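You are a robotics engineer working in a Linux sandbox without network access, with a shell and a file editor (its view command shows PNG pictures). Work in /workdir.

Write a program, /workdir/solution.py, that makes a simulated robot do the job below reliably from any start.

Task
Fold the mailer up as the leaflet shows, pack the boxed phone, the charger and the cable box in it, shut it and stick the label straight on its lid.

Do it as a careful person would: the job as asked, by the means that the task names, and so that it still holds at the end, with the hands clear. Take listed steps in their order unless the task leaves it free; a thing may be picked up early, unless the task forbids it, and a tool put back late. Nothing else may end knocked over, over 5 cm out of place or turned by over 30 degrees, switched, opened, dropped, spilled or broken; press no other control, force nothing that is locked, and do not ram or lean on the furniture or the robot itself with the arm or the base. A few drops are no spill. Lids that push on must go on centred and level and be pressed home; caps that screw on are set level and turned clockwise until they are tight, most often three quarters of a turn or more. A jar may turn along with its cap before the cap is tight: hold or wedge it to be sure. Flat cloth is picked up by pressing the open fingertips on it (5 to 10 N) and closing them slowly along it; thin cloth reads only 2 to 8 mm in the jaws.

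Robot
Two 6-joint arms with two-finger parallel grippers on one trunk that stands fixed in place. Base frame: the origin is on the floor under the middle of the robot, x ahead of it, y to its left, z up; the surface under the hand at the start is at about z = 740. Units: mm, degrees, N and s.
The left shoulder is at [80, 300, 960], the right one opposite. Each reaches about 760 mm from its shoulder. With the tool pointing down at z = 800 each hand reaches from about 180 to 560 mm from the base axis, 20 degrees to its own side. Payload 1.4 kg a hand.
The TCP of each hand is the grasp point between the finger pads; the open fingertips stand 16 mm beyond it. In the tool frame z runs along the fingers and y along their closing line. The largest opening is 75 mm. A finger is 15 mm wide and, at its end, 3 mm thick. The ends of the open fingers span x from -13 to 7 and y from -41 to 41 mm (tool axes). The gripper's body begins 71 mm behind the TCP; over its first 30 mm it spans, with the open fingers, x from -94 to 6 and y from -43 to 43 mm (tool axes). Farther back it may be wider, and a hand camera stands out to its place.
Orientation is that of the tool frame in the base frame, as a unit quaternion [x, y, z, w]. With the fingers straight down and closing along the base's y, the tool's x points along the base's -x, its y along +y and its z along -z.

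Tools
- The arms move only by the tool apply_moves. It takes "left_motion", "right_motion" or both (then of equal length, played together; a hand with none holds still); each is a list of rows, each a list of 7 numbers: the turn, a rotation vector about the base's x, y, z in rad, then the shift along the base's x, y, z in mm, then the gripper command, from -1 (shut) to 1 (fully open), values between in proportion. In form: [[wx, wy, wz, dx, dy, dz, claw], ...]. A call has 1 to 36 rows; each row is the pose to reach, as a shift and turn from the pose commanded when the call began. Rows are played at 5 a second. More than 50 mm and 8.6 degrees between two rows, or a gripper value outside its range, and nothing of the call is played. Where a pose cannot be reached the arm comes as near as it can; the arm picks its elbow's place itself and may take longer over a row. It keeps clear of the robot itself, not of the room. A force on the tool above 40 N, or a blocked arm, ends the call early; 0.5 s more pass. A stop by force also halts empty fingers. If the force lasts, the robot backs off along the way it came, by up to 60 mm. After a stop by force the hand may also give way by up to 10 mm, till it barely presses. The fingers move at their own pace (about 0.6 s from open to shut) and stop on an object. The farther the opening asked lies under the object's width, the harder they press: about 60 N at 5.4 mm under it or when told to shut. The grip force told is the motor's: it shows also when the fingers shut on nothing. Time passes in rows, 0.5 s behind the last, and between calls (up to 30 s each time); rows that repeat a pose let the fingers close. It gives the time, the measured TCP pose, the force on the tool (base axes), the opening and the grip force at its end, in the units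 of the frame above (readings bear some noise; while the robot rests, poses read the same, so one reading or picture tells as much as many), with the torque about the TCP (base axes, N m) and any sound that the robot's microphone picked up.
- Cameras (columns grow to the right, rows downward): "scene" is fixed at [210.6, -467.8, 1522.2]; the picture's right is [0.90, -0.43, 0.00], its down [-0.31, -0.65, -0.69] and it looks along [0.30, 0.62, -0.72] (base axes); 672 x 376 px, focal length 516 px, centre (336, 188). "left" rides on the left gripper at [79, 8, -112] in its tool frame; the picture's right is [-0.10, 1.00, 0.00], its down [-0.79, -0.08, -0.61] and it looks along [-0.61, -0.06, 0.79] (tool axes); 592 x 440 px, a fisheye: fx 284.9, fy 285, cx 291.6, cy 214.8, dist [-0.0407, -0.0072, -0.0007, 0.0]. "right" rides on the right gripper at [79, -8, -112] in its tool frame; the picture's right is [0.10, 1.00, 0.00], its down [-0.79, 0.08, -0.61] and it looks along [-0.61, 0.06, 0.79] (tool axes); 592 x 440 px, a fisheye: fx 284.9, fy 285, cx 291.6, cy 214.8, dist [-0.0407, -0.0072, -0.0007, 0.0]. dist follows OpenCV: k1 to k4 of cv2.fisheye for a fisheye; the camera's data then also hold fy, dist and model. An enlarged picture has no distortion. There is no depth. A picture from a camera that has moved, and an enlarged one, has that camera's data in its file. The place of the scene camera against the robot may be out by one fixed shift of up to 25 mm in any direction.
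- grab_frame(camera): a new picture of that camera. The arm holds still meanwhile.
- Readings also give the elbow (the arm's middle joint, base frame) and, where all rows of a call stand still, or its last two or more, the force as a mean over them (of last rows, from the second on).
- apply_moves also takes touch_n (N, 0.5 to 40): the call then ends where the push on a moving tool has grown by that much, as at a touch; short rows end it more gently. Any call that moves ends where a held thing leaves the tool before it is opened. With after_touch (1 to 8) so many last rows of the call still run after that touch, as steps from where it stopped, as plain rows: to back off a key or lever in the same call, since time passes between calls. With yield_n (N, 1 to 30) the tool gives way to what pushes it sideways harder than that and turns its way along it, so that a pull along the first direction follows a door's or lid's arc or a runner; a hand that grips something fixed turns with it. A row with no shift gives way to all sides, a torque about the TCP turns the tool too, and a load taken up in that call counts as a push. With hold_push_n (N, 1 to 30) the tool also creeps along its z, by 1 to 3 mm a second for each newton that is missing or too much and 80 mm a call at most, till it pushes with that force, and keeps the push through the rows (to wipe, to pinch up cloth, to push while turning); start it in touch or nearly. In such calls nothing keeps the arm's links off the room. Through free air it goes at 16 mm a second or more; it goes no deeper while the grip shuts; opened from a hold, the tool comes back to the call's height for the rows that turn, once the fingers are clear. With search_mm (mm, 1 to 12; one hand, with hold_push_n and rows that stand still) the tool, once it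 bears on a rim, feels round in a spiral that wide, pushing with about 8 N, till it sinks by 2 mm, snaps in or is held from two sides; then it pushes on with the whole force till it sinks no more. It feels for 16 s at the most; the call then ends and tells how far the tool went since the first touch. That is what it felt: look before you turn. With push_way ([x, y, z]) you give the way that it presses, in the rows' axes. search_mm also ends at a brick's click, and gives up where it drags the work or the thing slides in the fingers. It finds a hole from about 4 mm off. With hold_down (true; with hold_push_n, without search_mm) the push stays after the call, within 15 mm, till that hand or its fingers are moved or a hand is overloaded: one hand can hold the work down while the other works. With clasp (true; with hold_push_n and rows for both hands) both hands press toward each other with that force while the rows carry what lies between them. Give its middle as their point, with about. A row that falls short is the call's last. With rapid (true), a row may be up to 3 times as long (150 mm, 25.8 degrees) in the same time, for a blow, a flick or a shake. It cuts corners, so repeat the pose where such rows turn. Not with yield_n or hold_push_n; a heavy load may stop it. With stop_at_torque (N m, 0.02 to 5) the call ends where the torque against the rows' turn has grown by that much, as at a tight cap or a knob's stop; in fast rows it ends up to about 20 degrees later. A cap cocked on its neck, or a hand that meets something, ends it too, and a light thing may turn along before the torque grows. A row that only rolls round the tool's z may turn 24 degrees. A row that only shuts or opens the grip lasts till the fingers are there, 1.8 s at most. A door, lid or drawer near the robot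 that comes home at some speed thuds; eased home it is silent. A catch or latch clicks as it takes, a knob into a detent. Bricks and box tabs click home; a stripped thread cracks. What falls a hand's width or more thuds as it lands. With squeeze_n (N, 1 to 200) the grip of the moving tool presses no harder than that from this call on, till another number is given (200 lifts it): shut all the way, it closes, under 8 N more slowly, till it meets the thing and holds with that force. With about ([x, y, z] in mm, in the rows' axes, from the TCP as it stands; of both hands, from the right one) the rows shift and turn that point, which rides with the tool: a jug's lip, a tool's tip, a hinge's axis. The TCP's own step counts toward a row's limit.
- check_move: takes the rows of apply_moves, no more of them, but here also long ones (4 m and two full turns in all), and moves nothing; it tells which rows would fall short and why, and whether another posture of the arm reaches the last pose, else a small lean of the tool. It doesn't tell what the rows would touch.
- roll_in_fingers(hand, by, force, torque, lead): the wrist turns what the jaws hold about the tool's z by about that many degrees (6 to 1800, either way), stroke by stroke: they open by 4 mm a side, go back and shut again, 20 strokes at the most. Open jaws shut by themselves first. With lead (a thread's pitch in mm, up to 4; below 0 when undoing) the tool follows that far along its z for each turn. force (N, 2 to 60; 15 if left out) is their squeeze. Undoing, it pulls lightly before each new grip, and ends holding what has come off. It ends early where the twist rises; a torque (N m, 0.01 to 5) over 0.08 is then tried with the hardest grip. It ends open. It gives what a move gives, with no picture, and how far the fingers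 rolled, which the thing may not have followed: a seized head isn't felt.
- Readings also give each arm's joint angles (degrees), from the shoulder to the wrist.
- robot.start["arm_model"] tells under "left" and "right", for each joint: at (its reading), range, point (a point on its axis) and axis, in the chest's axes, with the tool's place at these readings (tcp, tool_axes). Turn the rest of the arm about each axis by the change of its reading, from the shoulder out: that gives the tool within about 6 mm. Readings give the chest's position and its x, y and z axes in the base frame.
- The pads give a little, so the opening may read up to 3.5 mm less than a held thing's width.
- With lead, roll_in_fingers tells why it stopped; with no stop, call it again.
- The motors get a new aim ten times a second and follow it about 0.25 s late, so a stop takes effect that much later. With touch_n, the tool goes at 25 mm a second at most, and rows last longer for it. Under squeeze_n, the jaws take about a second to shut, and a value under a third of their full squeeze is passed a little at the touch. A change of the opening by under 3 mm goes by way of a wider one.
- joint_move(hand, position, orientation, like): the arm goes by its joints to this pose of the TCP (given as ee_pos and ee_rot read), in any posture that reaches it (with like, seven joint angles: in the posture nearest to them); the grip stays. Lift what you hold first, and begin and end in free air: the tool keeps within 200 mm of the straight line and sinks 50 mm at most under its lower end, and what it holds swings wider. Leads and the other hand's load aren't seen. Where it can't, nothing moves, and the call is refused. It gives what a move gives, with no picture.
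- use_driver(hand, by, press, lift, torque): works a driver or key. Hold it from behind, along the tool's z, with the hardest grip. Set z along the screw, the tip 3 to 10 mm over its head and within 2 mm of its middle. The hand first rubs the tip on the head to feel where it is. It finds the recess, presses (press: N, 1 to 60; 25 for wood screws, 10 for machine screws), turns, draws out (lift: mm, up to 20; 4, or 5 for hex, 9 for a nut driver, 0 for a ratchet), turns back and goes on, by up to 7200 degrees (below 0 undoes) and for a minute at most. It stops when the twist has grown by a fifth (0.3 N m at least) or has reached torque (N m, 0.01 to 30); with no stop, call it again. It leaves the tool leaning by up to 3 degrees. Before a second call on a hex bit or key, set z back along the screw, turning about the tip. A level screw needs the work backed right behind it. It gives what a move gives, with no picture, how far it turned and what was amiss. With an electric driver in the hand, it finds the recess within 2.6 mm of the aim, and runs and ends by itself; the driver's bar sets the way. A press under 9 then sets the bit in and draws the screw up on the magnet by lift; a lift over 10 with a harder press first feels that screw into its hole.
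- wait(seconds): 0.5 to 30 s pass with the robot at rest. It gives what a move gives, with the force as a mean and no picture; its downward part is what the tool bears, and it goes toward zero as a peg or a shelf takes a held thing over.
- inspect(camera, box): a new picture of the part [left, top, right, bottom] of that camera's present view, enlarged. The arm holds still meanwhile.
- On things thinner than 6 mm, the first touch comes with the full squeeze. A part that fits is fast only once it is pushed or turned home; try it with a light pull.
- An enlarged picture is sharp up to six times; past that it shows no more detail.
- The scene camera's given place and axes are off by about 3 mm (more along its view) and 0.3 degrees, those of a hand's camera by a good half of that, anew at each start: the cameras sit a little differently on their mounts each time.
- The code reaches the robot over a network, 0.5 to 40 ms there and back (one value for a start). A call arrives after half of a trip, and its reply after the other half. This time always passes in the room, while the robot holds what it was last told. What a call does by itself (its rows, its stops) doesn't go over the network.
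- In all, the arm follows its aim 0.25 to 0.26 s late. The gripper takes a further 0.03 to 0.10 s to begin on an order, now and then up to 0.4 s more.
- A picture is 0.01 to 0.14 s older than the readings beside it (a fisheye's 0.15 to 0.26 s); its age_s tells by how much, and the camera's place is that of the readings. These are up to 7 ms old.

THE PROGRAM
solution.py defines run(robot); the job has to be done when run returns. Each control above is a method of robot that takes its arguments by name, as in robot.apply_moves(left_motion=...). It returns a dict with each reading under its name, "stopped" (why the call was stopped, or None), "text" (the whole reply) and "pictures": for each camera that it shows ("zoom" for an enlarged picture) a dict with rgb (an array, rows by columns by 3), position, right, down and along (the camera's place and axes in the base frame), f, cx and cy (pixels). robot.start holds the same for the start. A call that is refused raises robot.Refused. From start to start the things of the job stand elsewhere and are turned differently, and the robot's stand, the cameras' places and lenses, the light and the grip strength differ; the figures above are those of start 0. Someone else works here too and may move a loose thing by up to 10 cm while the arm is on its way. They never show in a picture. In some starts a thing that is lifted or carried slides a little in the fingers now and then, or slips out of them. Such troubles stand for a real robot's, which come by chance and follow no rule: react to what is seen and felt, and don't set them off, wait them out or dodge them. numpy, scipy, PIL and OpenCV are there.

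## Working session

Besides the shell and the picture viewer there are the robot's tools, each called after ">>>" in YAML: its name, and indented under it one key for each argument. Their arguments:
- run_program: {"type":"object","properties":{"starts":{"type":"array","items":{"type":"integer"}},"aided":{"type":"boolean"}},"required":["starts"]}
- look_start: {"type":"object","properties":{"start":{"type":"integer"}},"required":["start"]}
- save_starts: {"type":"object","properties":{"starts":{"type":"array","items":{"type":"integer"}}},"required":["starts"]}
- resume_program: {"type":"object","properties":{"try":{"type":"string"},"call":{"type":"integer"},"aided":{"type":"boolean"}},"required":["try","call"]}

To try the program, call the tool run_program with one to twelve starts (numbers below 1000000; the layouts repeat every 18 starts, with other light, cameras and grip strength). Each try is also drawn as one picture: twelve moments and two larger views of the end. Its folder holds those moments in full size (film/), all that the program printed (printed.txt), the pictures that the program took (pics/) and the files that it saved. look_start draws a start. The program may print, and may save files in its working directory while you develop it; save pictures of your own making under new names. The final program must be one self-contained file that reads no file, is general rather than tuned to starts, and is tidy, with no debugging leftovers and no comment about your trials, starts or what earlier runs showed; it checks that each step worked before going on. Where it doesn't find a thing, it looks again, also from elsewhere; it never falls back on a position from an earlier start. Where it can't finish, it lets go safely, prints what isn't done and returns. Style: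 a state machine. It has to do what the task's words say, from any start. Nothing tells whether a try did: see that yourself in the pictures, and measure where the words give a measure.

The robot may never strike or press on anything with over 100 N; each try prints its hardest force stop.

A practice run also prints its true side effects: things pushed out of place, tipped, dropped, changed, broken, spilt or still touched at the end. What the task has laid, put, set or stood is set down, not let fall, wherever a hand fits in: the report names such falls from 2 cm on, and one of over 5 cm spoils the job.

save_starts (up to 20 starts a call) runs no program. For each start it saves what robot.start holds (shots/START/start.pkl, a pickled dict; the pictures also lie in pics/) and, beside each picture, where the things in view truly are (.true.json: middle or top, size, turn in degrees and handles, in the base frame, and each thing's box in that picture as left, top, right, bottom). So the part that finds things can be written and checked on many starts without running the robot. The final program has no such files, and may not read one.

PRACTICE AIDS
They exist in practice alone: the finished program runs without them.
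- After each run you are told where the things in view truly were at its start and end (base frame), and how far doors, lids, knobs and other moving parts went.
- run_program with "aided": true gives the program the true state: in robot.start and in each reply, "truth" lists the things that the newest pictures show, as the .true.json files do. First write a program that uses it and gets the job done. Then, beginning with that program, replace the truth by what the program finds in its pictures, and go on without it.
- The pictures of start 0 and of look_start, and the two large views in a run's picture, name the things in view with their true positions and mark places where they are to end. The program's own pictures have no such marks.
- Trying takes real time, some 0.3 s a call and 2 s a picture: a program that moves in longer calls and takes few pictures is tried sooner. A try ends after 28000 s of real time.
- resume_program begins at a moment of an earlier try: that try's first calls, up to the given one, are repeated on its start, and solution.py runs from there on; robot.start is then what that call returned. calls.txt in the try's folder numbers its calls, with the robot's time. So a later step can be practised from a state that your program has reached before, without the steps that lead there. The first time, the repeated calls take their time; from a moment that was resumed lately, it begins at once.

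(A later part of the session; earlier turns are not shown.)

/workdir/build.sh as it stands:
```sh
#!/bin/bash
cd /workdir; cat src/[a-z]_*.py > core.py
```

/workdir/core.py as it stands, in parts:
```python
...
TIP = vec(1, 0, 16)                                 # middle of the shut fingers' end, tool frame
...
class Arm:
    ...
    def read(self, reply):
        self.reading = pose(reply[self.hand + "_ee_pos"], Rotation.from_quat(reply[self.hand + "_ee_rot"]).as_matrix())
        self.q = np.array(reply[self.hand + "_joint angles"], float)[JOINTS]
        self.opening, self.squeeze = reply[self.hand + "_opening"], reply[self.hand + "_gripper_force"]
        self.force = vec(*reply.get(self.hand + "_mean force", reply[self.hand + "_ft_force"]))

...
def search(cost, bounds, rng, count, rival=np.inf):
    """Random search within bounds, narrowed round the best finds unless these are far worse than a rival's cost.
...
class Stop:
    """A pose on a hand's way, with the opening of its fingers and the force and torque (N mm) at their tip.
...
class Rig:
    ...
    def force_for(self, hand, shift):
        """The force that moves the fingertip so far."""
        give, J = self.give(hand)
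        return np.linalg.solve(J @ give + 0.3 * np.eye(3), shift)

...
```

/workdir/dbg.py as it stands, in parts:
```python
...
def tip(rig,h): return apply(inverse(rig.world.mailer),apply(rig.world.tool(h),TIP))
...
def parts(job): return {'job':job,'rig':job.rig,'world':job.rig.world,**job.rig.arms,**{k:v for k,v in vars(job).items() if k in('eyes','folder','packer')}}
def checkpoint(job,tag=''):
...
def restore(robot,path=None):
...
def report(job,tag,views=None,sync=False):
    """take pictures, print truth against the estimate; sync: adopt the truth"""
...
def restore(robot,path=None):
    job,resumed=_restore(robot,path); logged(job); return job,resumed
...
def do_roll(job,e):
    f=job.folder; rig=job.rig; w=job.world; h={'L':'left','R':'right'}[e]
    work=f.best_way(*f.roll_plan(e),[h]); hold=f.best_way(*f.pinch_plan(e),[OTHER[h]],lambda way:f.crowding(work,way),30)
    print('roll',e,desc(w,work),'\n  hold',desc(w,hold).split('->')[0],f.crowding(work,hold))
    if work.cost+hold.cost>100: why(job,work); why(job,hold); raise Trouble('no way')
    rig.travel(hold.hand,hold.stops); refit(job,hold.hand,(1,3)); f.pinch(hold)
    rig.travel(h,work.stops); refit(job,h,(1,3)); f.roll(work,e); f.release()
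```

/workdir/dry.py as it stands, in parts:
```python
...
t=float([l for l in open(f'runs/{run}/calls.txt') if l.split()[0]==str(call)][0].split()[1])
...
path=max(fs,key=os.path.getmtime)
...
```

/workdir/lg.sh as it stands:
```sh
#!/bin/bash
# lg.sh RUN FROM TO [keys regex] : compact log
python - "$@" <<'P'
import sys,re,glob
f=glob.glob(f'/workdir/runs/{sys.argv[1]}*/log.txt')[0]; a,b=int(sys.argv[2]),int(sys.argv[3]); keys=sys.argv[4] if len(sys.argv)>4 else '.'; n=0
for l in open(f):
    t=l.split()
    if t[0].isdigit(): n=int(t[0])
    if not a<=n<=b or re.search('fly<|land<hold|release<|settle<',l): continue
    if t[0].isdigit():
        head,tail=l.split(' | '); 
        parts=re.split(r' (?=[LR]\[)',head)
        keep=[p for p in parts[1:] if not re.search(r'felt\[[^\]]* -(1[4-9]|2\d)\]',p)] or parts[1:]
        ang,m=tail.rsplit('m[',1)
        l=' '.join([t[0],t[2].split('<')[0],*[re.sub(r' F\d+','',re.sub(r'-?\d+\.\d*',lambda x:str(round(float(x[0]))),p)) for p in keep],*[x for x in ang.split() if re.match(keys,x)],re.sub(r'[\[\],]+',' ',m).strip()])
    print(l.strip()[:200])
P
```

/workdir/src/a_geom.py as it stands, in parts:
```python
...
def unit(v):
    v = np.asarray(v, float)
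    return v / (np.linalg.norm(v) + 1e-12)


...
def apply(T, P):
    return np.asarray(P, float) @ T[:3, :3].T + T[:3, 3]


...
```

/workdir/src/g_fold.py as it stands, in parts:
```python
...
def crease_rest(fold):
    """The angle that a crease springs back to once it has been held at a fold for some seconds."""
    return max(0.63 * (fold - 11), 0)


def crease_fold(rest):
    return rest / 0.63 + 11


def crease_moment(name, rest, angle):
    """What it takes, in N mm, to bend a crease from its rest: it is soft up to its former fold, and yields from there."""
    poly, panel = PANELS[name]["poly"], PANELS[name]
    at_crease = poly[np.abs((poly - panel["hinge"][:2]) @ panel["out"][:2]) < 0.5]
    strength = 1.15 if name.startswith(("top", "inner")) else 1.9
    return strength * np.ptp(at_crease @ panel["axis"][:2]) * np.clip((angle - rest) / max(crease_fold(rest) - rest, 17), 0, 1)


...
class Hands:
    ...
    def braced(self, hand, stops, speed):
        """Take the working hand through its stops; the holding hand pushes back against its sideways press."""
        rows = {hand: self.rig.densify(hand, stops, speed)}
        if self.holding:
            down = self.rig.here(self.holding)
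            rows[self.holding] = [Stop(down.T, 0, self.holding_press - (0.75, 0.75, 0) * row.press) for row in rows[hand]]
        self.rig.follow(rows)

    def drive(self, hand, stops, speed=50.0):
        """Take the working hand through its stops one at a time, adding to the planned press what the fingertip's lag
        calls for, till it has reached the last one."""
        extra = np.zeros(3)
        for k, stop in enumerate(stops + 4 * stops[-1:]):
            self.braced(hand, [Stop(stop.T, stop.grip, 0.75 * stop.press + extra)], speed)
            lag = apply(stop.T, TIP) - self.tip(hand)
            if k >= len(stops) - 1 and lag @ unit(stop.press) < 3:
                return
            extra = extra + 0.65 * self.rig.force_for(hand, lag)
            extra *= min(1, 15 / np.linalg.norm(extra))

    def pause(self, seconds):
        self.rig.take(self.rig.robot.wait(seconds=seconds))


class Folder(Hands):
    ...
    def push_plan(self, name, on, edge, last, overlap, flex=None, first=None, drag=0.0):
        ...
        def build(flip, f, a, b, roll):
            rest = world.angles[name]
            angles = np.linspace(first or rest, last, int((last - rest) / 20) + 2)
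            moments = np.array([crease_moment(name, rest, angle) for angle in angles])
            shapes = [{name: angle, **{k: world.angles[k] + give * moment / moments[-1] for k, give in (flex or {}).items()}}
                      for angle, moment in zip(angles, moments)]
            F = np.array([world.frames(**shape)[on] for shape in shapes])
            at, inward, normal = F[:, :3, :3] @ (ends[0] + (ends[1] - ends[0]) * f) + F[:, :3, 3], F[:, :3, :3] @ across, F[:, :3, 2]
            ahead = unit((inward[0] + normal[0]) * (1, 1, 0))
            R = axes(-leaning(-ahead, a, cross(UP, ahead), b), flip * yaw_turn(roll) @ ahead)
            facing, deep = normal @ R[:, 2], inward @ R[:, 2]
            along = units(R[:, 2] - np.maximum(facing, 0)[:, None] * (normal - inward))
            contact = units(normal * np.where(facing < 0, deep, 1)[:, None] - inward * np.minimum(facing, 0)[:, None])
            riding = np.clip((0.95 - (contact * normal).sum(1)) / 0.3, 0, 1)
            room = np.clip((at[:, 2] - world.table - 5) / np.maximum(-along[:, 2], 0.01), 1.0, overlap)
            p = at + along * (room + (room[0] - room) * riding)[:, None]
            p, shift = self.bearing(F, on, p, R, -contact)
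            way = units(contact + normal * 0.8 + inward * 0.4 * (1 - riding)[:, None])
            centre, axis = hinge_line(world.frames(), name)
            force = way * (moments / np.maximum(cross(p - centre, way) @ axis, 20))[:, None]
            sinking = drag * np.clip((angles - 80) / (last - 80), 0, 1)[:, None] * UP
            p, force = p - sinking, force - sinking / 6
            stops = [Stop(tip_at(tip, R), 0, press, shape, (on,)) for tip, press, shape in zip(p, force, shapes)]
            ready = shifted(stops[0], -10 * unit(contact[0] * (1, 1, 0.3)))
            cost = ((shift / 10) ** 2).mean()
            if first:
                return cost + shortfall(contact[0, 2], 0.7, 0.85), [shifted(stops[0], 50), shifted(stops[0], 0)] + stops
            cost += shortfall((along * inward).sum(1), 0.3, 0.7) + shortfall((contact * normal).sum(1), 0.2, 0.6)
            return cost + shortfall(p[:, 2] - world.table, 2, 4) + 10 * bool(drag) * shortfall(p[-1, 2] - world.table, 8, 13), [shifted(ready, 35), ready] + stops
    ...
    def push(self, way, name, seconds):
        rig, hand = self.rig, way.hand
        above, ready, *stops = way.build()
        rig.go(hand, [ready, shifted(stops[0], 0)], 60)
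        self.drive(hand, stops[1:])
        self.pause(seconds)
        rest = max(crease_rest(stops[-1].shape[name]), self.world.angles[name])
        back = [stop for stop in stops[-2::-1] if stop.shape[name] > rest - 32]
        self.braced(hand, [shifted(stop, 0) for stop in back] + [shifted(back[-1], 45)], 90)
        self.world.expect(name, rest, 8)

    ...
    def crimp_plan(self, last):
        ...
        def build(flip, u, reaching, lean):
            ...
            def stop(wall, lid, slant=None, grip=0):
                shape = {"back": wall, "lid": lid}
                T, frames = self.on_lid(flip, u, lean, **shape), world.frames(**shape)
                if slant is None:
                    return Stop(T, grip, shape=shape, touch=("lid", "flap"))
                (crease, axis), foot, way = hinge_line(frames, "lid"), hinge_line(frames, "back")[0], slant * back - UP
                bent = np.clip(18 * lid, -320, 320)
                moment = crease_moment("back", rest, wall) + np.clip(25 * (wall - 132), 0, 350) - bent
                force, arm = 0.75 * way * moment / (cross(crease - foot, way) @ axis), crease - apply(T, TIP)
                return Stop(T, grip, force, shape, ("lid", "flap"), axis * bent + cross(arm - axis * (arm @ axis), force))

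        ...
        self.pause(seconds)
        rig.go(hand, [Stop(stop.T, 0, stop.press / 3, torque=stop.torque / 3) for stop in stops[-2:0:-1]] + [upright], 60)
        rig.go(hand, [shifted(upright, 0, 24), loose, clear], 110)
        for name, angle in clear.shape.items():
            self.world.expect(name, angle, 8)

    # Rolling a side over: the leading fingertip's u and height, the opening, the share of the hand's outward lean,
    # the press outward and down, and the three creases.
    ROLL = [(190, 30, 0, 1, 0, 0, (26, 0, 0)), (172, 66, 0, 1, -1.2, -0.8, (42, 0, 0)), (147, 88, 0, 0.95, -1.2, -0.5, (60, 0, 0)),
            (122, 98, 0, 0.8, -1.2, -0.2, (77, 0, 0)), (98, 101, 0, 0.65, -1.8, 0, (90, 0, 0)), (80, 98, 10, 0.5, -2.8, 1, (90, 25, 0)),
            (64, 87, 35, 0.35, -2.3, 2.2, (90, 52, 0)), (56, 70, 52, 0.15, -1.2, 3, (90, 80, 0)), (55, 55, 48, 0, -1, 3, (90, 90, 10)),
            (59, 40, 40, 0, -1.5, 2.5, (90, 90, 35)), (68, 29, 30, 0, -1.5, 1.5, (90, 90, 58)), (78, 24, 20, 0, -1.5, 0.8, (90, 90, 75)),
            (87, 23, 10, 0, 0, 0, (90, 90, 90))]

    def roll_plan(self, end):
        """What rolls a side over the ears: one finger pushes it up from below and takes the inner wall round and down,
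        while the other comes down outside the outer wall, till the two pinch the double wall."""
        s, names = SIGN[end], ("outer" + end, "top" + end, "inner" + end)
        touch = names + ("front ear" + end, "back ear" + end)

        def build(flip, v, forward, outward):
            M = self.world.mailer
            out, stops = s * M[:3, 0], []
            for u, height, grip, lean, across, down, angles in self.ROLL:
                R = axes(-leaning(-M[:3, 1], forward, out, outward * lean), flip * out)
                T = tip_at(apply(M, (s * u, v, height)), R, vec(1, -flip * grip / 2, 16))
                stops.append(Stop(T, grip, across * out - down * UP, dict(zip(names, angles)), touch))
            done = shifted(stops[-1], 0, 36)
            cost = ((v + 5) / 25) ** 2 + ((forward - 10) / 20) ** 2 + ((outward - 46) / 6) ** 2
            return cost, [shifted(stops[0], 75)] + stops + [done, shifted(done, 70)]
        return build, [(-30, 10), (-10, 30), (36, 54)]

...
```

>>> resume_program:
  try: "050_start10"
  call: 62
  aided: true

```text
start 10: the program ran to its end; ended at 223 s after 38 calls; force stops 0; side effects: none; picture: runs/063_start10/film.png
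truly, at the start (base frame, mm): mailer middle [359.0, -2.0, 741.0], turned -91.0 degrees; boxed phone middle [293.0, 288.0, 750.0], turned -84.0 degrees; mailer inside top [363.0, -2.0, 743.0], turned -91.0 degrees; charger middle [450.0, 286.0, 753.0], turned 91.0 degrees; cable box middle [505.0, 185.0, 749.0], turned 11.0 degrees; label middle [465.0, -295.0, 815.0], turned -103.0 degrees; mailer right outer wall middle [357.0, -128.0, 741.0], turned to -0.0 degrees (shut 90.0, open 0.0); mailer left inner wall middle [363.0, 190.0, 741.0], turned to 0.0 degrees (shut 90.0, open 0.0); mailer right front ear middle [272.0, -118.0, 741.0], turned to -0.0 degrees (shut 90.0, open 0.0); mailer right wall top middle [357.0, -160.0, 741.0], turned to 0.0 degrees (shut 90.0, open 0.0); mailer left wall top middle [362.0, 157.0, 741.0], turned to 0.0 degrees (shut 90.0, open 0.0); mailer front wall middle [273.0, 0.0, 741.0], turned to 0.0 degrees (shut 90.0, open 0.0); mailer right inner wall middle [356.0, -193.0, 741.0], turned to 0.0 degrees (shut 90.0, open 0.0); mailer left outer wall middle [362.0, 124.0, 741.0], turned to -0.0 degrees (shut 90.0, open 0.0); mailer left front ear middle [276.0, 118.0, 741.0], turned to -0.0 degrees (shut 90.0, open 0.0); mailer right back ear middle [443.0, -121.0, 741.0], turned to 0.0 degrees (shut 90.0, open 0.0)
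truly, at the end (base frame, mm): mailer middle [370.0, 0.0, 742.0], turned -92.0 degrees; boxed phone middle [293.0, 288.0, 750.0], turned -84.0 degrees; mailer inside top [374.0, -1.0, 743.0], turned -92.0 degrees; charger middle [450.0, 286.0, 753.0], turned 91.0 degrees; cable box middle [505.0, 185.0, 749.0], turned 11.0 degrees; label middle [465.0, -295.0, 815.0], turned -103.0 degrees; mailer front wall middle [300.0, 3.0, 768.0], turned to 64.1 degrees (shut 90.0, open 0.0); mailer right wall top middle [363.0, -159.0, 742.0], turned to 0.1 degrees (shut 90.0, open 0.0); mailer right inner wall middle [362.0, -191.0, 742.0], turned to -0.0 degrees (shut 90.0, open 0.0); mailer right outer wall middle [365.0, -126.0, 741.0], turned to -0.0 degrees (shut 90.0, open 0.0); mailer right back ear middle [428.0, -121.0, 769.0], turned to -1.1 degrees (shut 90.0, open 0.0); mailer right front ear middle [295.0, -116.0, 767.0], turned to 0.0 degrees (shut 90.0, open 0.0); mailer right lid wing middle [455.0, -111.0, 852.0], turned to -1.0 degrees (shut 90.0, open 0.0); mailer left front ear middle [306.0, 121.0, 767.0], turned to 0.0 degrees (shut 90.0, open 0.0); mailer back wall middle [433.0, -3.0, 771.0], turned to 80.0 degrees (shut 90.0, open 0.0); mailer lid middle [459.0, -4.0, 851.0], turned to -12.2 degrees (shut 90.0, open 0.0)
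truly, parts that move: mailer right outer wall turns from 90 (shut) to 0 (open) degrees: -0 at the start, -0 to 0.6 on the way, -0 at the end; mailer left inner wall turns from 90 (shut) to 0 (open) degrees: 0 at the start, 0 to 0 on the way, 0 at the end; mailer right front ear turns from 90 (shut) to 0 (open) degrees: -0 at the start, -0 to -0 on the way, 0 at the end; mailer right wall top turns from 90 (shut) to 0 (open) degrees: 0 at the start, -0.1 to 0.1 on the way, 0.1 at the end; mailer left wall top turns from 90 (shut) to 0 (open) degrees: 0 at the start, 0 to 0.2 on the way, 0.2 at the end; mailer front wall turns from 90 (shut) to 0 (open) degrees: 0 at the start, 0 to 109.9 on the way, 64.1 at the end; mailer right inner wall turns from 90 (shut) to 0 (open) degrees: 0 at the start, 0 to 0 on the way, -0 at the end; mailer left outer wall turns from 90 (shut) to 0 (open) degrees: -0 at the start, -0 to 0.1 on the way, 0 at the end
5.523556179249694 right 4.9 tip[ 29. 118. 177.] az-0 tilt29 x[ 0.9 -0. -0.5] -> tip[ 46. 14. 142.] az-36 tilt23 x[ 0.9 0.1 -0.3] 
 left 0.7 tip[-66. -33. 5.] az-151 tilt38 x[-0.8 0.1 -0.5] -> tip[-66. -33. 5.] az-151 tilt38 x[-0.8 0.1 -0.5]
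crimp #79 true: front=14 lid=-12 [369, 0, 741, -92, 0] L[-112.9  -59.8   65. ] R[ 54.3 129.5 229.1]
  mailer moved [-91.9 364.5 -10.2]
== CK back call 81 t=182 cpu=3
front 8.8 left 6.6 tip[ 60. -128. 2.] az-167 tilt48 x[-0.7 -0.1 -0.7] -> tip[ 58. -20. 28.] az-167 tilt48 x[-0.7 -0.1 -0.7] 
  hold  tip[104. 10. 6.] az-4 tilt48 x[ 0.7 0.2 -0.7]
front #99 true: front=64 back=80 lid=-12 [370, 0, 742, -92, 0] L[ 26.7 -87.   74.6] R[160.3   8.6  58.3]
  mailer moved [-92.2 366.2  -5.2]
== CK walls call 100 t=223 cpu=7
```

```bash
cd /workdir; ./lg.sh 063 62 110 'back|lid|be|flap|front|fe' | cut -c1-170
```

```text
65 hold L[-66 -31 22] e[0 2 1] felt[1 0 -1] front=14 367  0 -93  0
fit [-91.9 364.5 -10.2 738.9] front=14 back=67 | true front=14 back=67
71 crimp R[46 62 146] e[0 -1 -3 ] felt[0 0 1] o24/0 lid=2 front=14 back=84 368  -1 -93  0
72 crimp R[46 63 146] e[0 0 -3 ] felt[0 0 1] o2/59 lid=2 front=14 back=87 368  -1 -92  0
73 braced R[44 6 136] e[-2 -8 -6] felt[0 -4 -9] o2/59 lid=-13 front=14 back=118 368  -1 -92  0
75 crimp R[48 -24 118] e[2 -4 0] felt[-2 1 -20] o2/59 lid=-29 beL=-5 front=14 back=139 363  -3 -91  0
77 crimp R[46 80 149] e[0 4 2] felt[0 -1 0] o2/59 lid=-12 front=14 back=88 374  0 -92  3
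78 crimp R[54 130 229] e[-1 2 2] felt[0 0 0] o75/0 front=14 lid=-12 back=80 369  0 -92  0
fit [-92.7 365.1  -9.  738.9] front=14 back=79 lid=-12 | true front=14 lid=-12
83 hold R[103 11 24] e[-1 1 2] felt[0 0 0] back=80 369  0 -92  0
fit [-92.2 366.2  -5.2 739.2] front=15 back=80 lid=-12 | true front=14 back=80 lid=-12
88 push L[63 -118 6] e[4 0 3] felt[-1 0 1] front=15 back=80 lid=-12 369  0 -92  0
89 braced L[63 -104 27] e[4 6 6] felt[0 4 2] front=38 back=80 lid=-12 369  0 -92  1
90 braced L[63 -89 41] e[3 8 6] felt[0 5 0] front=58 back=80 lid=-12 369  0 -92  0
91 braced L[62 -70 49 ] e[3 10 5] felt[-1 3 1] front=78 back=80 lid=-12 369  0 -92  0
92 braced L[60 -58 49] e[2 3 2] felt[-1 3 -1] front=92 back=80 lid=-12 369  0 -92  0
93 braced L[55 -54 38] e[-3 -9 -7 ] felt[-2 3 -1] front=97 back=80 lid=-12 369  0 -92  0
94 braced L[51 -52 26 ] e[-6 -21 -13] felt[-1 4 -2] front=104 back=80 lid=-12 369  0 -92  0
95 braced L[51 -54 14] e[-7 -34 -14] felt[-1 6 -5] front=110 back=80 lid=-12 369  0 -92  0
97 braced L[27 -87 75] e[0 0 1] felt[0 0 0] front=64 back=80 lid=-12 370  0 -92  0
```

```bash
cd /workdir; python - <<'P'
p='src/g_fold.py'; s=open(p).read()
old=s[s.index("    def drive(self, hand, stops"):s.index("    def pause(self")]
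new='''    def drive(self, hand, stops, speed=50.0):
        """Take the working hand through its stops. The press grows and falls with the fingertip's lag, and the hand goes
        on only when that is small. Returns the last stop that it reached."""
        share, k = 0.6, 0
        for _ in range(len(stops) + 9):
            stop, way = stops[k], unit(stops[k].press)
            self.braced(hand, [Stop(stop.T, stop.grip, share * stop.press)], speed)
            lag, planned = (apply(stop.T, TIP) - self.tip(hand)) @ way, max(np.linalg.norm(stop.press), 1.5)
            if k == len(stops) - 1 and lag < 3:
                return stop
            share = np.clip(share + 0.7 * lag * (self.rig.force_for(hand, way) @ way) / planned, 0.3, min(3, 22 / planned))
            k = min(k + (lag < 5), len(stops) - 1)
        return stops[max(k - 1, 0)]

'''
s=s.replace(old,new)
s=s.replace("int((last - rest) / 20) + 2)","int((last - rest) / 14) + 2)")
s=s.replace("        self.drive(hand, stops[1:])\n","        reached = self.drive(hand, stops[1:])\n")
s=s.replace("crease_rest(stops[-1].shape[name])","crease_rest(reached.shape[name])")
s=s.replace("back = [stop for stop in stops[-2::-1] if stop.shape[name] > rest - 32]","back = [stop for stop in stops[::-1] if rest - 30 < stop.shape[name] <= reached.shape[name]]")
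s=s.replace('''    return strength * np.ptp(at_crease @ panel["axis"][:2]) * np.clip((angle - rest) / max(crease_fold(rest) - rest, 17), 0, 1)''','''    moment = strength * np.ptp(at_crease @ panel["axis"][:2]) * np.clip((angle - rest) / max(crease_fold(rest) - rest, 17), 0, 1)
    return moment + (name in ("front", "back")) * np.clip(30 * (angle - 132), 0, 500)''')
s=s.replace('''and yields from there."""''','''and yields from there.
    Folded far over, a wall bears on the side panels with its ears."""''')
s=s.replace(" + np.clip(25 * (wall - 132), 0, 350) - bent"," - bent")
s=s.replace("force, arm = 0.75 * way","force, arm = (0.95 if wall == last else 0.7) * way")
open(p,'w').write(s)
P
./build.sh; cp solution.py s_walls.py
cat > solution.py <<'P'
import sys; sys.path.insert(0,'/workdir')
from dbg import *
def run(robot):
    job,resumed=restore(robot); rig=job.rig; w=rig.world; f=job.folder; robot=rig.robot
    do_roll(job,'L'); report(job,'roll',('scene','left'),sync=True); print(rig.heard)
    checkpoint(job,'left')
P
python dry.py 054_start10 203 2>&1 | cut -c1-200
```

```text
roll L left 0.0 tip[-190. -8. 30.] az-170 tilt47 x[ 0. -1. -0.2] -> tip[-92. -21. 92.] az-90 tilt11 x[-0. -1. -0.2] 
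  hold right 0.2 tip[ 44. -63. 30.] az-17 tilt31 x[ 0.9 0.1 -0.5]  0.026742467638347242
roll

dry ok 2.036806817
```

>>> resume_program:
  try: "054_start10"
  call: 203
  aided: true

```text
start 10: the program ran to its end; ended at 494 s after 29 calls; force stops 0; side effects: wm box left inner is still touched; picture: runs/064_start10/film.png
truly, at the start (base frame, mm): mailer middle [359.0, -2.0, 741.0], turned -91.0 degrees; boxed phone middle [293.0, 288.0, 750.0], turned -84.0 degrees; mailer inside top [363.0, -2.0, 743.0], turned -91.0 degrees; charger middle [450.0, 286.0, 753.0], turned 91.0 degrees; cable box middle [505.0, 185.0, 749.0], turned 11.0 degrees; label middle [465.0, -295.0, 815.0], turned -103.0 degrees; mailer right outer wall middle [357.0, -128.0, 741.0], turned to -0.0 degrees (shut 90.0, open 0.0); mailer left inner wall middle [363.0, 190.0, 741.0], turned to 0.0 degrees (shut 90.0, open 0.0); mailer right front ear middle [272.0, -118.0, 741.0], turned to -0.0 degrees (shut 90.0, open 0.0); mailer right wall top middle [357.0, -160.0, 741.0], turned to 0.0 degrees (shut 90.0, open 0.0); mailer left wall top middle [362.0, 157.0, 741.0], turned to 0.0 degrees (shut 90.0, open 0.0); mailer front wall middle [273.0, 0.0, 741.0], turned to 0.0 degrees (shut 90.0, open 0.0); mailer right inner wall middle [356.0, -193.0, 741.0], turned to 0.0 degrees (shut 90.0, open 0.0); mailer left outer wall middle [362.0, 124.0, 741.0], turned to -0.0 degrees (shut 90.0, open 0.0); mailer left front ear middle [276.0, 118.0, 741.0], turned to -0.0 degrees (shut 90.0, open 0.0); mailer right back ear middle [443.0, -121.0, 741.0], turned to 0.0 degrees (shut 90.0, open 0.0)
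truly, at the end (base frame, mm): mailer middle [374.0, -6.0, 741.0], turned -92.0 degrees; boxed phone middle [293.0, 288.0, 750.0], turned -84.0 degrees; mailer inside top [378.0, -6.0, 743.0], turned -92.0 degrees; charger middle [450.0, 286.0, 753.0], turned 91.0 degrees; cable box middle [505.0, 185.0, 749.0], turned 11.0 degrees; label middle [465.0, -295.0, 815.0], turned -103.0 degrees; mailer left inner wall middle [376.0, 79.0, 823.0], turned to 13.8 degrees (shut 90.0, open 0.0); mailer left wall top middle [377.0, 103.0, 802.0], turned to 50.8 degrees (shut 90.0, open 0.0); mailer left front ear middle [339.0, 87.0, 774.0], turned to 93.0 degrees (shut 90.0, open 0.0); mailer right front ear middle [333.0, -98.0, 774.0], turned to 87.6 degrees (shut 90.0, open 0.0); mailer left outer wall middle [377.0, 98.0, 770.0], turned to 75.6 degrees (shut 90.0, open 0.0); mailer left back ear middle [416.0, 87.0, 775.0], turned to 87.4 degrees (shut 90.0, open 0.0); mailer front wall middle [311.0, -3.0, 770.0], turned to 79.8 degrees (shut 90.0, open 0.0); mailer left lid wing middle [479.0, 97.0, 847.0], turned to 0.0 degrees (shut 90.0, open 0.0); mailer right back ear middle [410.0, -99.0, 775.0], turned to 91.1 degrees (shut 90.0, open 0.0); mailer right outer wall middle [369.0, -132.0, 742.0], turned to 0.5 degrees (shut 90.0, open 0.0)
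truly, parts that move: mailer right outer wall turns from 90 (shut) to 0 (open) degrees: -0 at the start, -0 to 12.4 on the way, 0.5 at the end; mailer left inner wall turns from 90 (shut) to 0 (open) degrees: 0 at the start, 0 to 25 on the way, 13.8 at the end; mailer right front ear turns from 90 (shut) to 0 (open) degrees: -0 at the start, -0 to 87.7 on the way, 87.6 at the end; mailer right wall top turns from 90 (shut) to 0 (open) degrees: 0 at the start, -0.1 to 0.1 on the way, 0.1 at the end; mailer left wall top turns from 90 (shut) to 0 (open) degrees: 0 at the start, 0 to 70.4 on the way, 50.8 at the end; mailer front wall turns from 90 (shut) to 0 (open) degrees: 0 at the start, 0 to 89.4 on the way, 79.8 at the end; mailer right inner wall turns from 90 (shut) to 0 (open) degrees: 0 at the start, -0.1 to 0 on the way, -0.1 at the end; mailer left outer wall turns from 90 (shut) to 0 (open) degrees: -0 at the start, -0 to 91.1 on the way, 75.6 at the end
roll L left 0.0 tip[-190. -8. 30.] az-170 tilt47 x[ 0. -1. -0.2] -> tip[-92. -21. 92.] az-90 tilt11 x[-0. -1. -0.2] 
  hold right 0.2 tip[ 44. -63. 30.] az-17 tilt31 x[ 0.9 0.1 -0.5]  0.026742467638347242
roll #231 true: innerL=14 topL=51 feL=93 feR=88 outerL=76 beL=87 front=80 beR=91 [374, -5, 741, -92, 0] L[-93.1 -17.1  94. ] R[ 73.1 -56.6  95.1]
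  mailer moved [-93.9 368.6  -8. ]

== CK left call 232 t=494 cpu=2
```

```bash
cd /workdir; ./lg.sh 064 203 240 'back|front|beL|feL|outer|top|inner' | cut -c1-200
```

```text
fit [-93.3 367.6  -5.2 738.8] front=80 back=77 lid=-18 flap=2 feR=88 beR=91 feL=93 beL=95 | true beL=95 feR=88 front=80 feL=93 beR=91 back=77
206 pinch R[43 -63 31] e[-1 0 1] felt[-1 0 -1] o30/0 front=80 beL=95 feL=93 back=77 370  -4 -93  0
207 pinch R[41 -52 34] e[-4 6 4] felt[0 -1 0] o2/59 beL=95 front=87 feL=93 back=75 377  -2 -92  1
208 pinch R[42 -56 31] e[-2 2 0] felt[0 0 -8] o2/59 front=89 beL=95 feL=93 back=75 374  -3 -92  0
fit [-93.9 368.6  -8.  738.6] front=81 back=76 lid=-18 flap=2 feR=88 beR=91 feL=93 beL=95 | true front=89 feR=88 beR=91 back=75 feL=93
211 roll R[56 -57 43] e[5 1 0] felt[-1 -1 0] o2/59 front=88 outerR=12 back=74 feL=93 372  -13 -92  12
212 roll L[-190 -9 30] e[0 -1 0] felt[0 0 0] R[56 -57 43 ] e[5 1 0 ] felt[-1 -1 0] o2/60 front=88 outerR=12 back=74 feL=93 372  -13 -92  12
213 roll R[39 -58 32] e[-3 1 1 ] felt[0 0 -9] o2/59 innerL=8 front=89 topL=9 outerL=18 feL=93 beL=95 back=74 374  -4 -92  0
214 braced L[-172 -8 66] e[0 0 0] felt[1 0 1] R[39 -57 32] e[-4 1 1] felt[-1 0 -9] o2/58 innerL=8 front=89 topL=9 outerL=36 feL=93 beL=95 back=74 374  -4 -92  0
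215 braced L[-145 -8 90] e[2 0 2] felt[1 0 0] R[39 -57 32] e[-3 1 1] felt[-1 0 -9] o2/59 innerL=7 front=89 topL=8 outerL=57 feL=93 beL=95 374  -4 -92  0
216 braced L[-119 -6 100] e[3 2 2] felt[1 0 -1] R[39 -57 32] e[-3 1 1] felt[-1 0 -9] o2/58 innerL=6 front=89 topL=6 outerL=74 feL=93 beL=95 374  -4 -92  0
217 braced L[-92 -7 105] e[6 1 4] felt[1 0 -1] R[38 -57 32 ] e[-4 1 1] felt[-2 0 -10] o2/58 innerL=5 front=89 topL=6 outerL=89 feL=93 beL=95 374  -4 -92  0
218 braced L[-77 -7 99] e[7 0 3] felt[2 0 -2] o10/0 R[38 -57 32] e[-4 2 2] felt[-2 0 -10] o2/59 innerL=13 front=89 topL=20 outerL=90 feL=93 beL=95 374  -4 -92  0
219 braced L[-69 -6 86 ] e[12 1 4] felt[0 0 -2] o35/1 R[38 -57 32] e[-4 2 1] felt[-2 0 -9] o2/59 innerL=14 topL=44 front=89 outerL=90 feL=93 beL=95 374  -4 -92  0
220 braced L[-69 -7 69] e[13 1 2] felt[-1 0 -3] o52/0 R[39 -57 32] e[-4 1 1] felt[-1 0 -9] o2/59 innerL=14 topL=68 front=89 outerL=88 feL=93 beL=97 back=74 374  -4 -92  0
221 braced L[-68 -7 65] e[11 1 10] felt[0 1 -7] o48/0 R[39 -57 32] e[-4 2 1] felt[-1 0 -9] o2/59 innerL=23 topL=65 front=89 outerL=90 feL=93 beL=101 back=75 374  -4 -92  0
222 braced R[38 -57 32] e[-4 2 1] felt[-1 0 -9] o2/59 innerL=24 topL=65 front=89 outerL=91 feL=94 beL=101 back=75 374  -4 -92  0
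223 braced R[38 -57 32] e[-4 2 1] felt[-1 0 -9] o2/60 innerL=25 topL=65 front=89 outerL=91 feL=100 beL=101 back=75 374  -4 -92  0
224 braced R[38 -57 32] e[-4 2 1] felt[-1 0 -9] o2/59 topL=66 innerL=25 front=89 outerL=91 feL=105 beL=102 374  -4 -92  0
225 braced R[39 -57 32] e[-3 1 1] felt[0 0 -9] o2/59 topL=66 innerL=23 front=89 outerL=91 feL=110 beL=102 374  -4 -92  0
226 roll R[39 -57 32] e[-3 2 1] felt[0 0 -9] o2/59 topL=67 innerL=22 front=89 outerL=91 feL=107 beL=103 374  -4 -92  0
227 roll R[39 -57 32] e[-3 2 1] felt[0 0 -9] o2/59 innerL=20 topL=70 front=89 outerL=85 feL=93 beL=92 back=76 374  -4 -92  0
228 roll L[-93 -16 93] e[-1 6 2] felt[0 0 -1] o36/0 R[39 -57 32] e[-3 2 1 ] felt[0 1 -9] o2/59 innerL=14 front=89 topL=51 feL=93 outerL=77 beL=87 374  -4 -92  0
```

View /workdir/runs/064_start10/film.png

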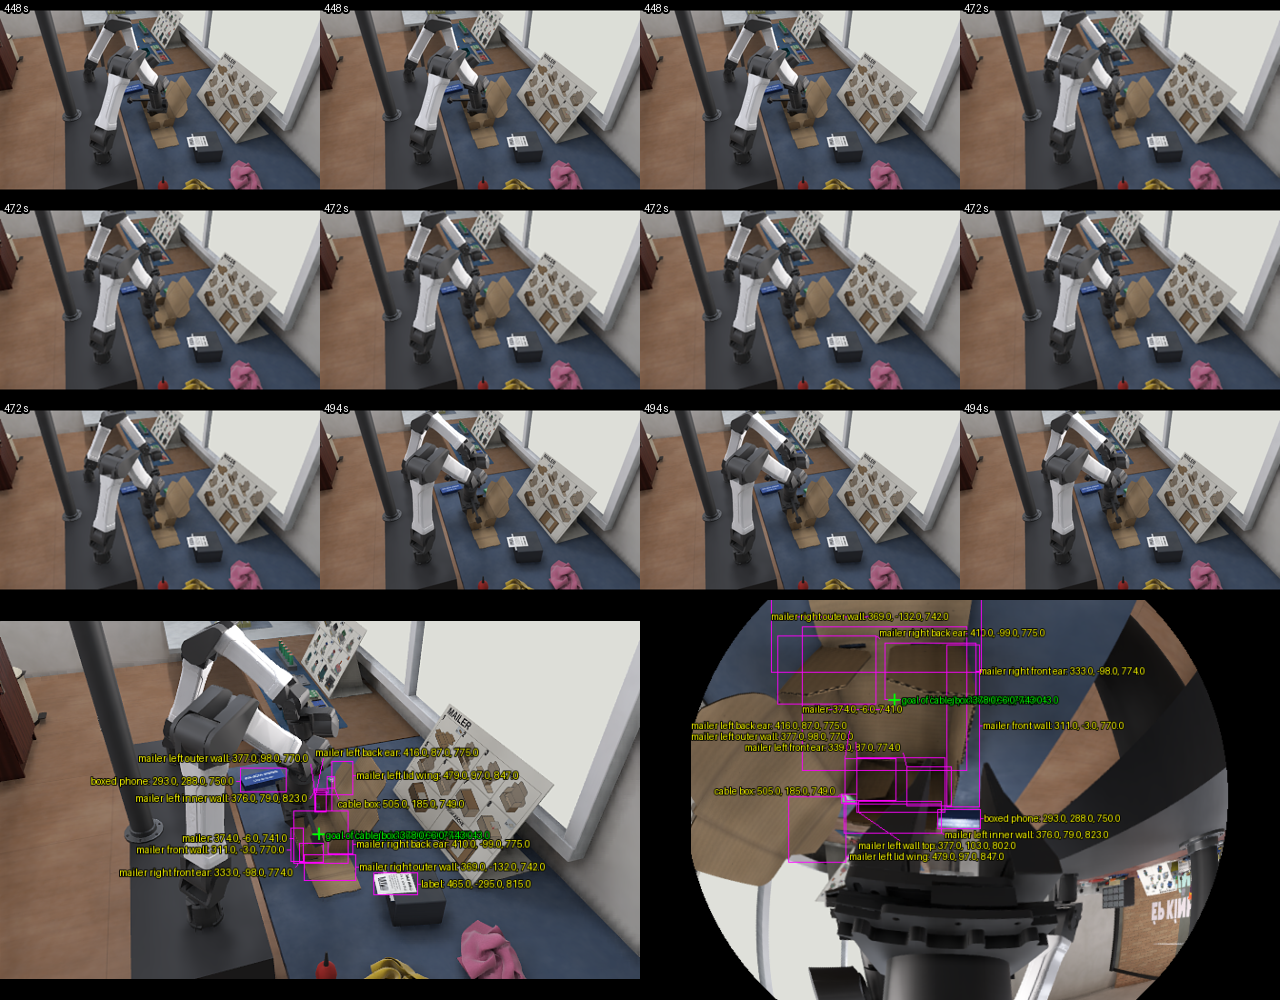

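```bash
cd /workdir
python - <<'P'
p='src/g_fold.py'; s=open(p).read()
i=s.index("    ROLL = [(190"); j=s.index("    def roll_plan")
s=s[:i]+'''    ROLL = [(190, 30, 0, 1, 0, 0, (26, 0, 0)), (172, 66, 0, 1, -0.6, -0.5, (42, 0, 0)), (147, 88, 0, 0.95, -0.6, -0.3, (60, 0, 0)),
            (122, 98, 0, 0.8, -0.6, 0, (77, 0, 0)), (98, 101, 0, 0.65, -0.8, 0, (90, 0, 0)), (80, 98, 10, 0.5, -1.2, 0.5, (90, 25, 0)),
            (64, 87, 40, 0.35, -1, 1, (90, 52, 0)), (56, 70, 62, 0.15, -0.3, 1.5, (90, 80, 0)), (55, 52, 60, 0, 0, 2, (90, 90, 10)),
            (58, 41, 42, 0, -0.8, 2, (90, 90, 35)), (68, 29, 30, 0, -1, 1.5, (90, 90, 58)), (78, 24, 20, 0, -1, 0.8, (90, 90, 75)),
            (87, 23, 10, 0, 0, 0, (90, 90, 90))]

'''+s[j:]
open(p,'w').write(s)
p='lg.sh'; s=open(p).read()
s=s.replace(r"felt\[[^\]]* -(1[4-9]|2\d)\]',p)]",r"felt\[[^\]]* -(1[4-9]|2\d)\]|o2\.\d/(5|6)\d',p)]")
s=s.replace("or parts[1:]","or parts[1:]\n        if len(parts)>2 and t[2].startswith(('braced<roll','roll')): keep=[p for p in parts[1:] if not re.search(r'o[12]\\.\\d/(5|6)\\d',p)] or keep")
open(p,'w').write(s)
P
./build.sh; cp s_walls.py solution.py; sed -i "s/report(job,'crimp',sync=True)/report(job,'crimp',('scene',way.hand),sync=True)/" solution.py; python dry.py 050_start10 62 2>&1 | cut -c1-200 | tail -4
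```

```text
  hold right 0.2 tip[ 39. -60. 30.] az-7 tilt30 x[ 0.9 0. -0.5]  0.008875259082674006
roll

dry ok 22.771938157
```

>>> resume_program:
  try: "050_start10"
  call: 62
  aided: true

```text
start 10: the program ran to its end; ended at 460 s after 172 calls; force stops 0; side effects: none; picture: runs/065_start10/film.png
truly, at the start (base frame, mm): mailer middle [359.0, -2.0, 741.0], turned -91.0 degrees; boxed phone middle [293.0, 288.0, 750.0], turned -84.0 degrees; mailer inside top [363.0, -2.0, 743.0], turned -91.0 degrees; charger middle [450.0, 286.0, 753.0], turned 91.0 degrees; cable box middle [505.0, 185.0, 749.0], turned 11.0 degrees; label middle [465.0, -295.0, 815.0], turned -103.0 degrees; mailer right outer wall middle [357.0, -128.0, 741.0], turned to -0.0 degrees (shut 90.0, open 0.0); mailer left inner wall middle [363.0, 190.0, 741.0], turned to 0.0 degrees (shut 90.0, open 0.0); mailer right front ear middle [272.0, -118.0, 741.0], turned to -0.0 degrees (shut 90.0, open 0.0); mailer right wall top middle [357.0, -160.0, 741.0], turned to 0.0 degrees (shut 90.0, open 0.0); mailer left wall top middle [362.0, 157.0, 741.0], turned to 0.0 degrees (shut 90.0, open 0.0); mailer front wall middle [273.0, 0.0, 741.0], turned to 0.0 degrees (shut 90.0, open 0.0); mailer right inner wall middle [356.0, -193.0, 741.0], turned to 0.0 degrees (shut 90.0, open 0.0); mailer left outer wall middle [362.0, 124.0, 741.0], turned to -0.0 degrees (shut 90.0, open 0.0); mailer left front ear middle [276.0, 118.0, 741.0], turned to -0.0 degrees (shut 90.0, open 0.0); mailer right back ear middle [443.0, -121.0, 741.0], turned to 0.0 degrees (shut 90.0, open 0.0)
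truly, at the end (base frame, mm): mailer middle [390.0, -2.0, 741.0], turned -89.0 degrees; boxed phone middle [293.0, 288.0, 750.0], turned -84.0 degrees; mailer inside top [394.0, -2.0, 743.0], turned -89.0 degrees; charger middle [450.0, 286.0, 753.0], turned 91.0 degrees; cable box middle [505.0, 185.0, 749.0], turned 11.0 degrees; label middle [465.0, -295.0, 815.0], turned -103.0 degrees; mailer right front ear middle [335.0, -121.0, 770.0], turned to 11.5 degrees (shut 90.0, open 0.0); mailer left front ear middle [332.0, 115.0, 770.0], turned to 11.1 degrees (shut 90.0, open 0.0); mailer left back ear middle [431.0, 88.0, 776.0], turned to 97.1 degrees (shut 90.0, open 0.0); mailer front wall middle [329.0, -3.0, 770.0], turned to 82.1 degrees (shut 90.0, open 0.0); mailer left outer wall middle [389.0, 124.0, 742.0], turned to 0.4 degrees (shut 90.0, open 0.0); mailer right back ear middle [433.0, -94.0, 776.0], turned to 92.0 degrees (shut 90.0, open 0.0); mailer left wall top middle [389.0, 156.0, 743.0], turned to 23.4 degrees (shut 90.0, open 0.0); mailer right outer wall middle [392.0, -128.0, 742.0], turned to 0.7 degrees (shut 90.0, open 0.0); mailer left lid wing middle [496.0, 105.0, 845.0], turned to 0.0 degrees (shut 90.0, open 0.0); mailer left inner wall middle [388.0, 186.0, 756.0], turned to -0.6 degrees (shut 90.0, open 0.0)
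truly, parts that move: mailer right outer wall turns from 90 (shut) to 0 (open) degrees: -0 at the start, -0.1 to 3.2 on the way, 0.7 at the end; mailer left inner wall turns from 90 (shut) to 0 (open) degrees: 0 at the start, -0.7 to 13.1 on the way, -0.6 at the end; mailer right front ear turns from 90 (shut) to 0 (open) degrees: -0 at the start, -5.7 to 27.6 on the way, 11.5 at the end; mailer right wall top turns from 90 (shut) to 0 (open) degrees: 0 at the start, -0.1 to 5.4 on the way, 1.2 at the end; mailer left wall top turns from 90 (shut) to 0 (open) degrees: 0 at the start, -0.9 to 23.4 on the way, 23.4 at the end; mailer front wall turns from 90 (shut) to 0 (open) degrees: 0 at the start, 0 to 138.7 on the way, 82.1 at the end; mailer right inner wall turns from 90 (shut) to 0 (open) degrees: 0 at the start, -0.1 to 0 on the way, -0 at the end; mailer left outer wall turns from 90 (shut) to 0 (open) degrees: -0 at the start, -2.1 to 2.7 on the way, 0.4 at the end
-0.5] -> tip[ 46. 14. 142.] az-36 tilt23 x[ 0.9 0.1 -0.3] 
 left 0.5 tip[-103. -24. 5.] az-121 tilt35 x[-0.8 -0.3 -0.5] -> tip[-103. -24. 5.] az-121 tilt35 x[-0.8 -0.3 -0.5]
crimp #78 true: front=14 lid=-15 beL=-11 [375, -1, 741, -92, 0] L[-129.9  -64.5   67.8] R[ 54.6 130.4 233.4]
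  mailer moved [-91.7 366.4  -6.6]
== CK back call 80 t=179 cpu=3
front 7.8 left 4.6 tip[ 53. -128. 2.] az-167 tilt44 x[-0.7 -0.1 -0.7] -> tip[ 51. -20. 28.] az-167 tilt44 x[-0.7 -0.1 -0.7] 
  hold  tip[97. 7. 3.] az-17 tilt29 x[-0.5 -0.9 0.1]
front #101 true: front=82 beR=-11 back=84 lid=-15 [377, 0, 742, -93, 0] L[ 22.6 -90.8  75.7] R[133.7  -6.6  67.6]
  mailer moved [-91.6 371.9  -5.7]
== CK walls call 102 t=230 cpu=10
back earR 8.5 right 8.2 tip[155. 94. 19.] az-46 tilt47 x[ 0.8 -0.1 -0.6] -> tip[59. 35. 15.] az-46 tilt47 x[ 0.8 -0.1 -0.6] 
  hold  tip[-70. -8. 3.] az-149 tilt19 x[ 0.8 -0.5 0.1]
back earR #125 true: beR=92 front=82 [378, -2, 741, -93, 0] L[-83.8 -20.1  77.4] R[145.3   4.6  58.5]
  mailer moved [-92.5 372.7  -1.9]
front earR 0.6 right 0.3 tip[120. -81. 34.] az-3 tilt47 x[ 0.7 0.3 -0.7] -> tip[ 51. -28. 27.] az-3 tilt47 x[ 0.7 0.3 -0.7] 
  hold  tip[-3. -8. 3.] az-121 tilt18 x[ 0.2 -0.9 -0.2]
front earR #149 true: feR=12 front=82 beR=92 back=78 lid=-16 [385, -1, 741, -89, 0] L[-17.7 -25.3  75.7] R[144.1 -27.3  67.2]
  mailer moved [-93.2 372.2  -4.8]
back earL 3.1 left 3.1 tip[-148. 95. 18.] az-142 tilt52 x[ 0.5 -0.8 -0.1] -> tip[-61. 38. 19.] az-142 tilt52 x[ 0.5 -0.8 -0.1] 
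  hold  tip[28. -2. 2.] az-17 tilt11 x[ 0.9 0.4 -0.1]
  SYNC mailer [385, -1, 741, -89, 0] [-93.2 372.2  -4.8]
back earL #173 true: beL=97 front=82 beR=92 feR=12 back=72 [385, -1, 741, -89, 0] L[-140.4    5.9   58.9] R[ 36.3 -20.4  77. ]
front earL 0.7 left 0.3 tip[-121. -88. 38.] az154 tilt43 x[ 0.8 -0. 0.7] -> tip[-55. -34. 25.] az154 tilt43 x[ 0.8 -0. 0.7] 
  hold  tip[-18. -29. 2.] az-8 tilt24 x[-0. -1. -0.1]
front earL #204 true: front=82 feL=11 back=72 beR=92 feR=11 beL=97 [386, -2, 741, -89, 0] L[-148.2  -62.    70.4] R[ 10.5 -24.9  70.6]
  mailer moved [-89.2 377.8  -5. ]
== CK ears call 205 t=415 cpu=24
roll L left 0.0 tip[-190. -7. 30.] az-171 tilt47 x[ 0. -1. -0.2] -> tip[-92. -18. 92.] az-90 tilt9 x[-0. -1. -0.2] 
  hold right 0.1 tip[ 44. -62. 30.] az-14 tilt30 x[ 0.9 0.1 -0.5]  0.0
roll #233 true: feR=12 feL=11 beL=97 front=82 beR=92 topL=23 [390, -2, 741, -89, 0] L[-93.  -17.6  93.2] R[ 74.9 -54.8  93.9]
  mailer moved [-89.5 379.8  -4.1]

== CK left call 234 t=460 cpu=26
```

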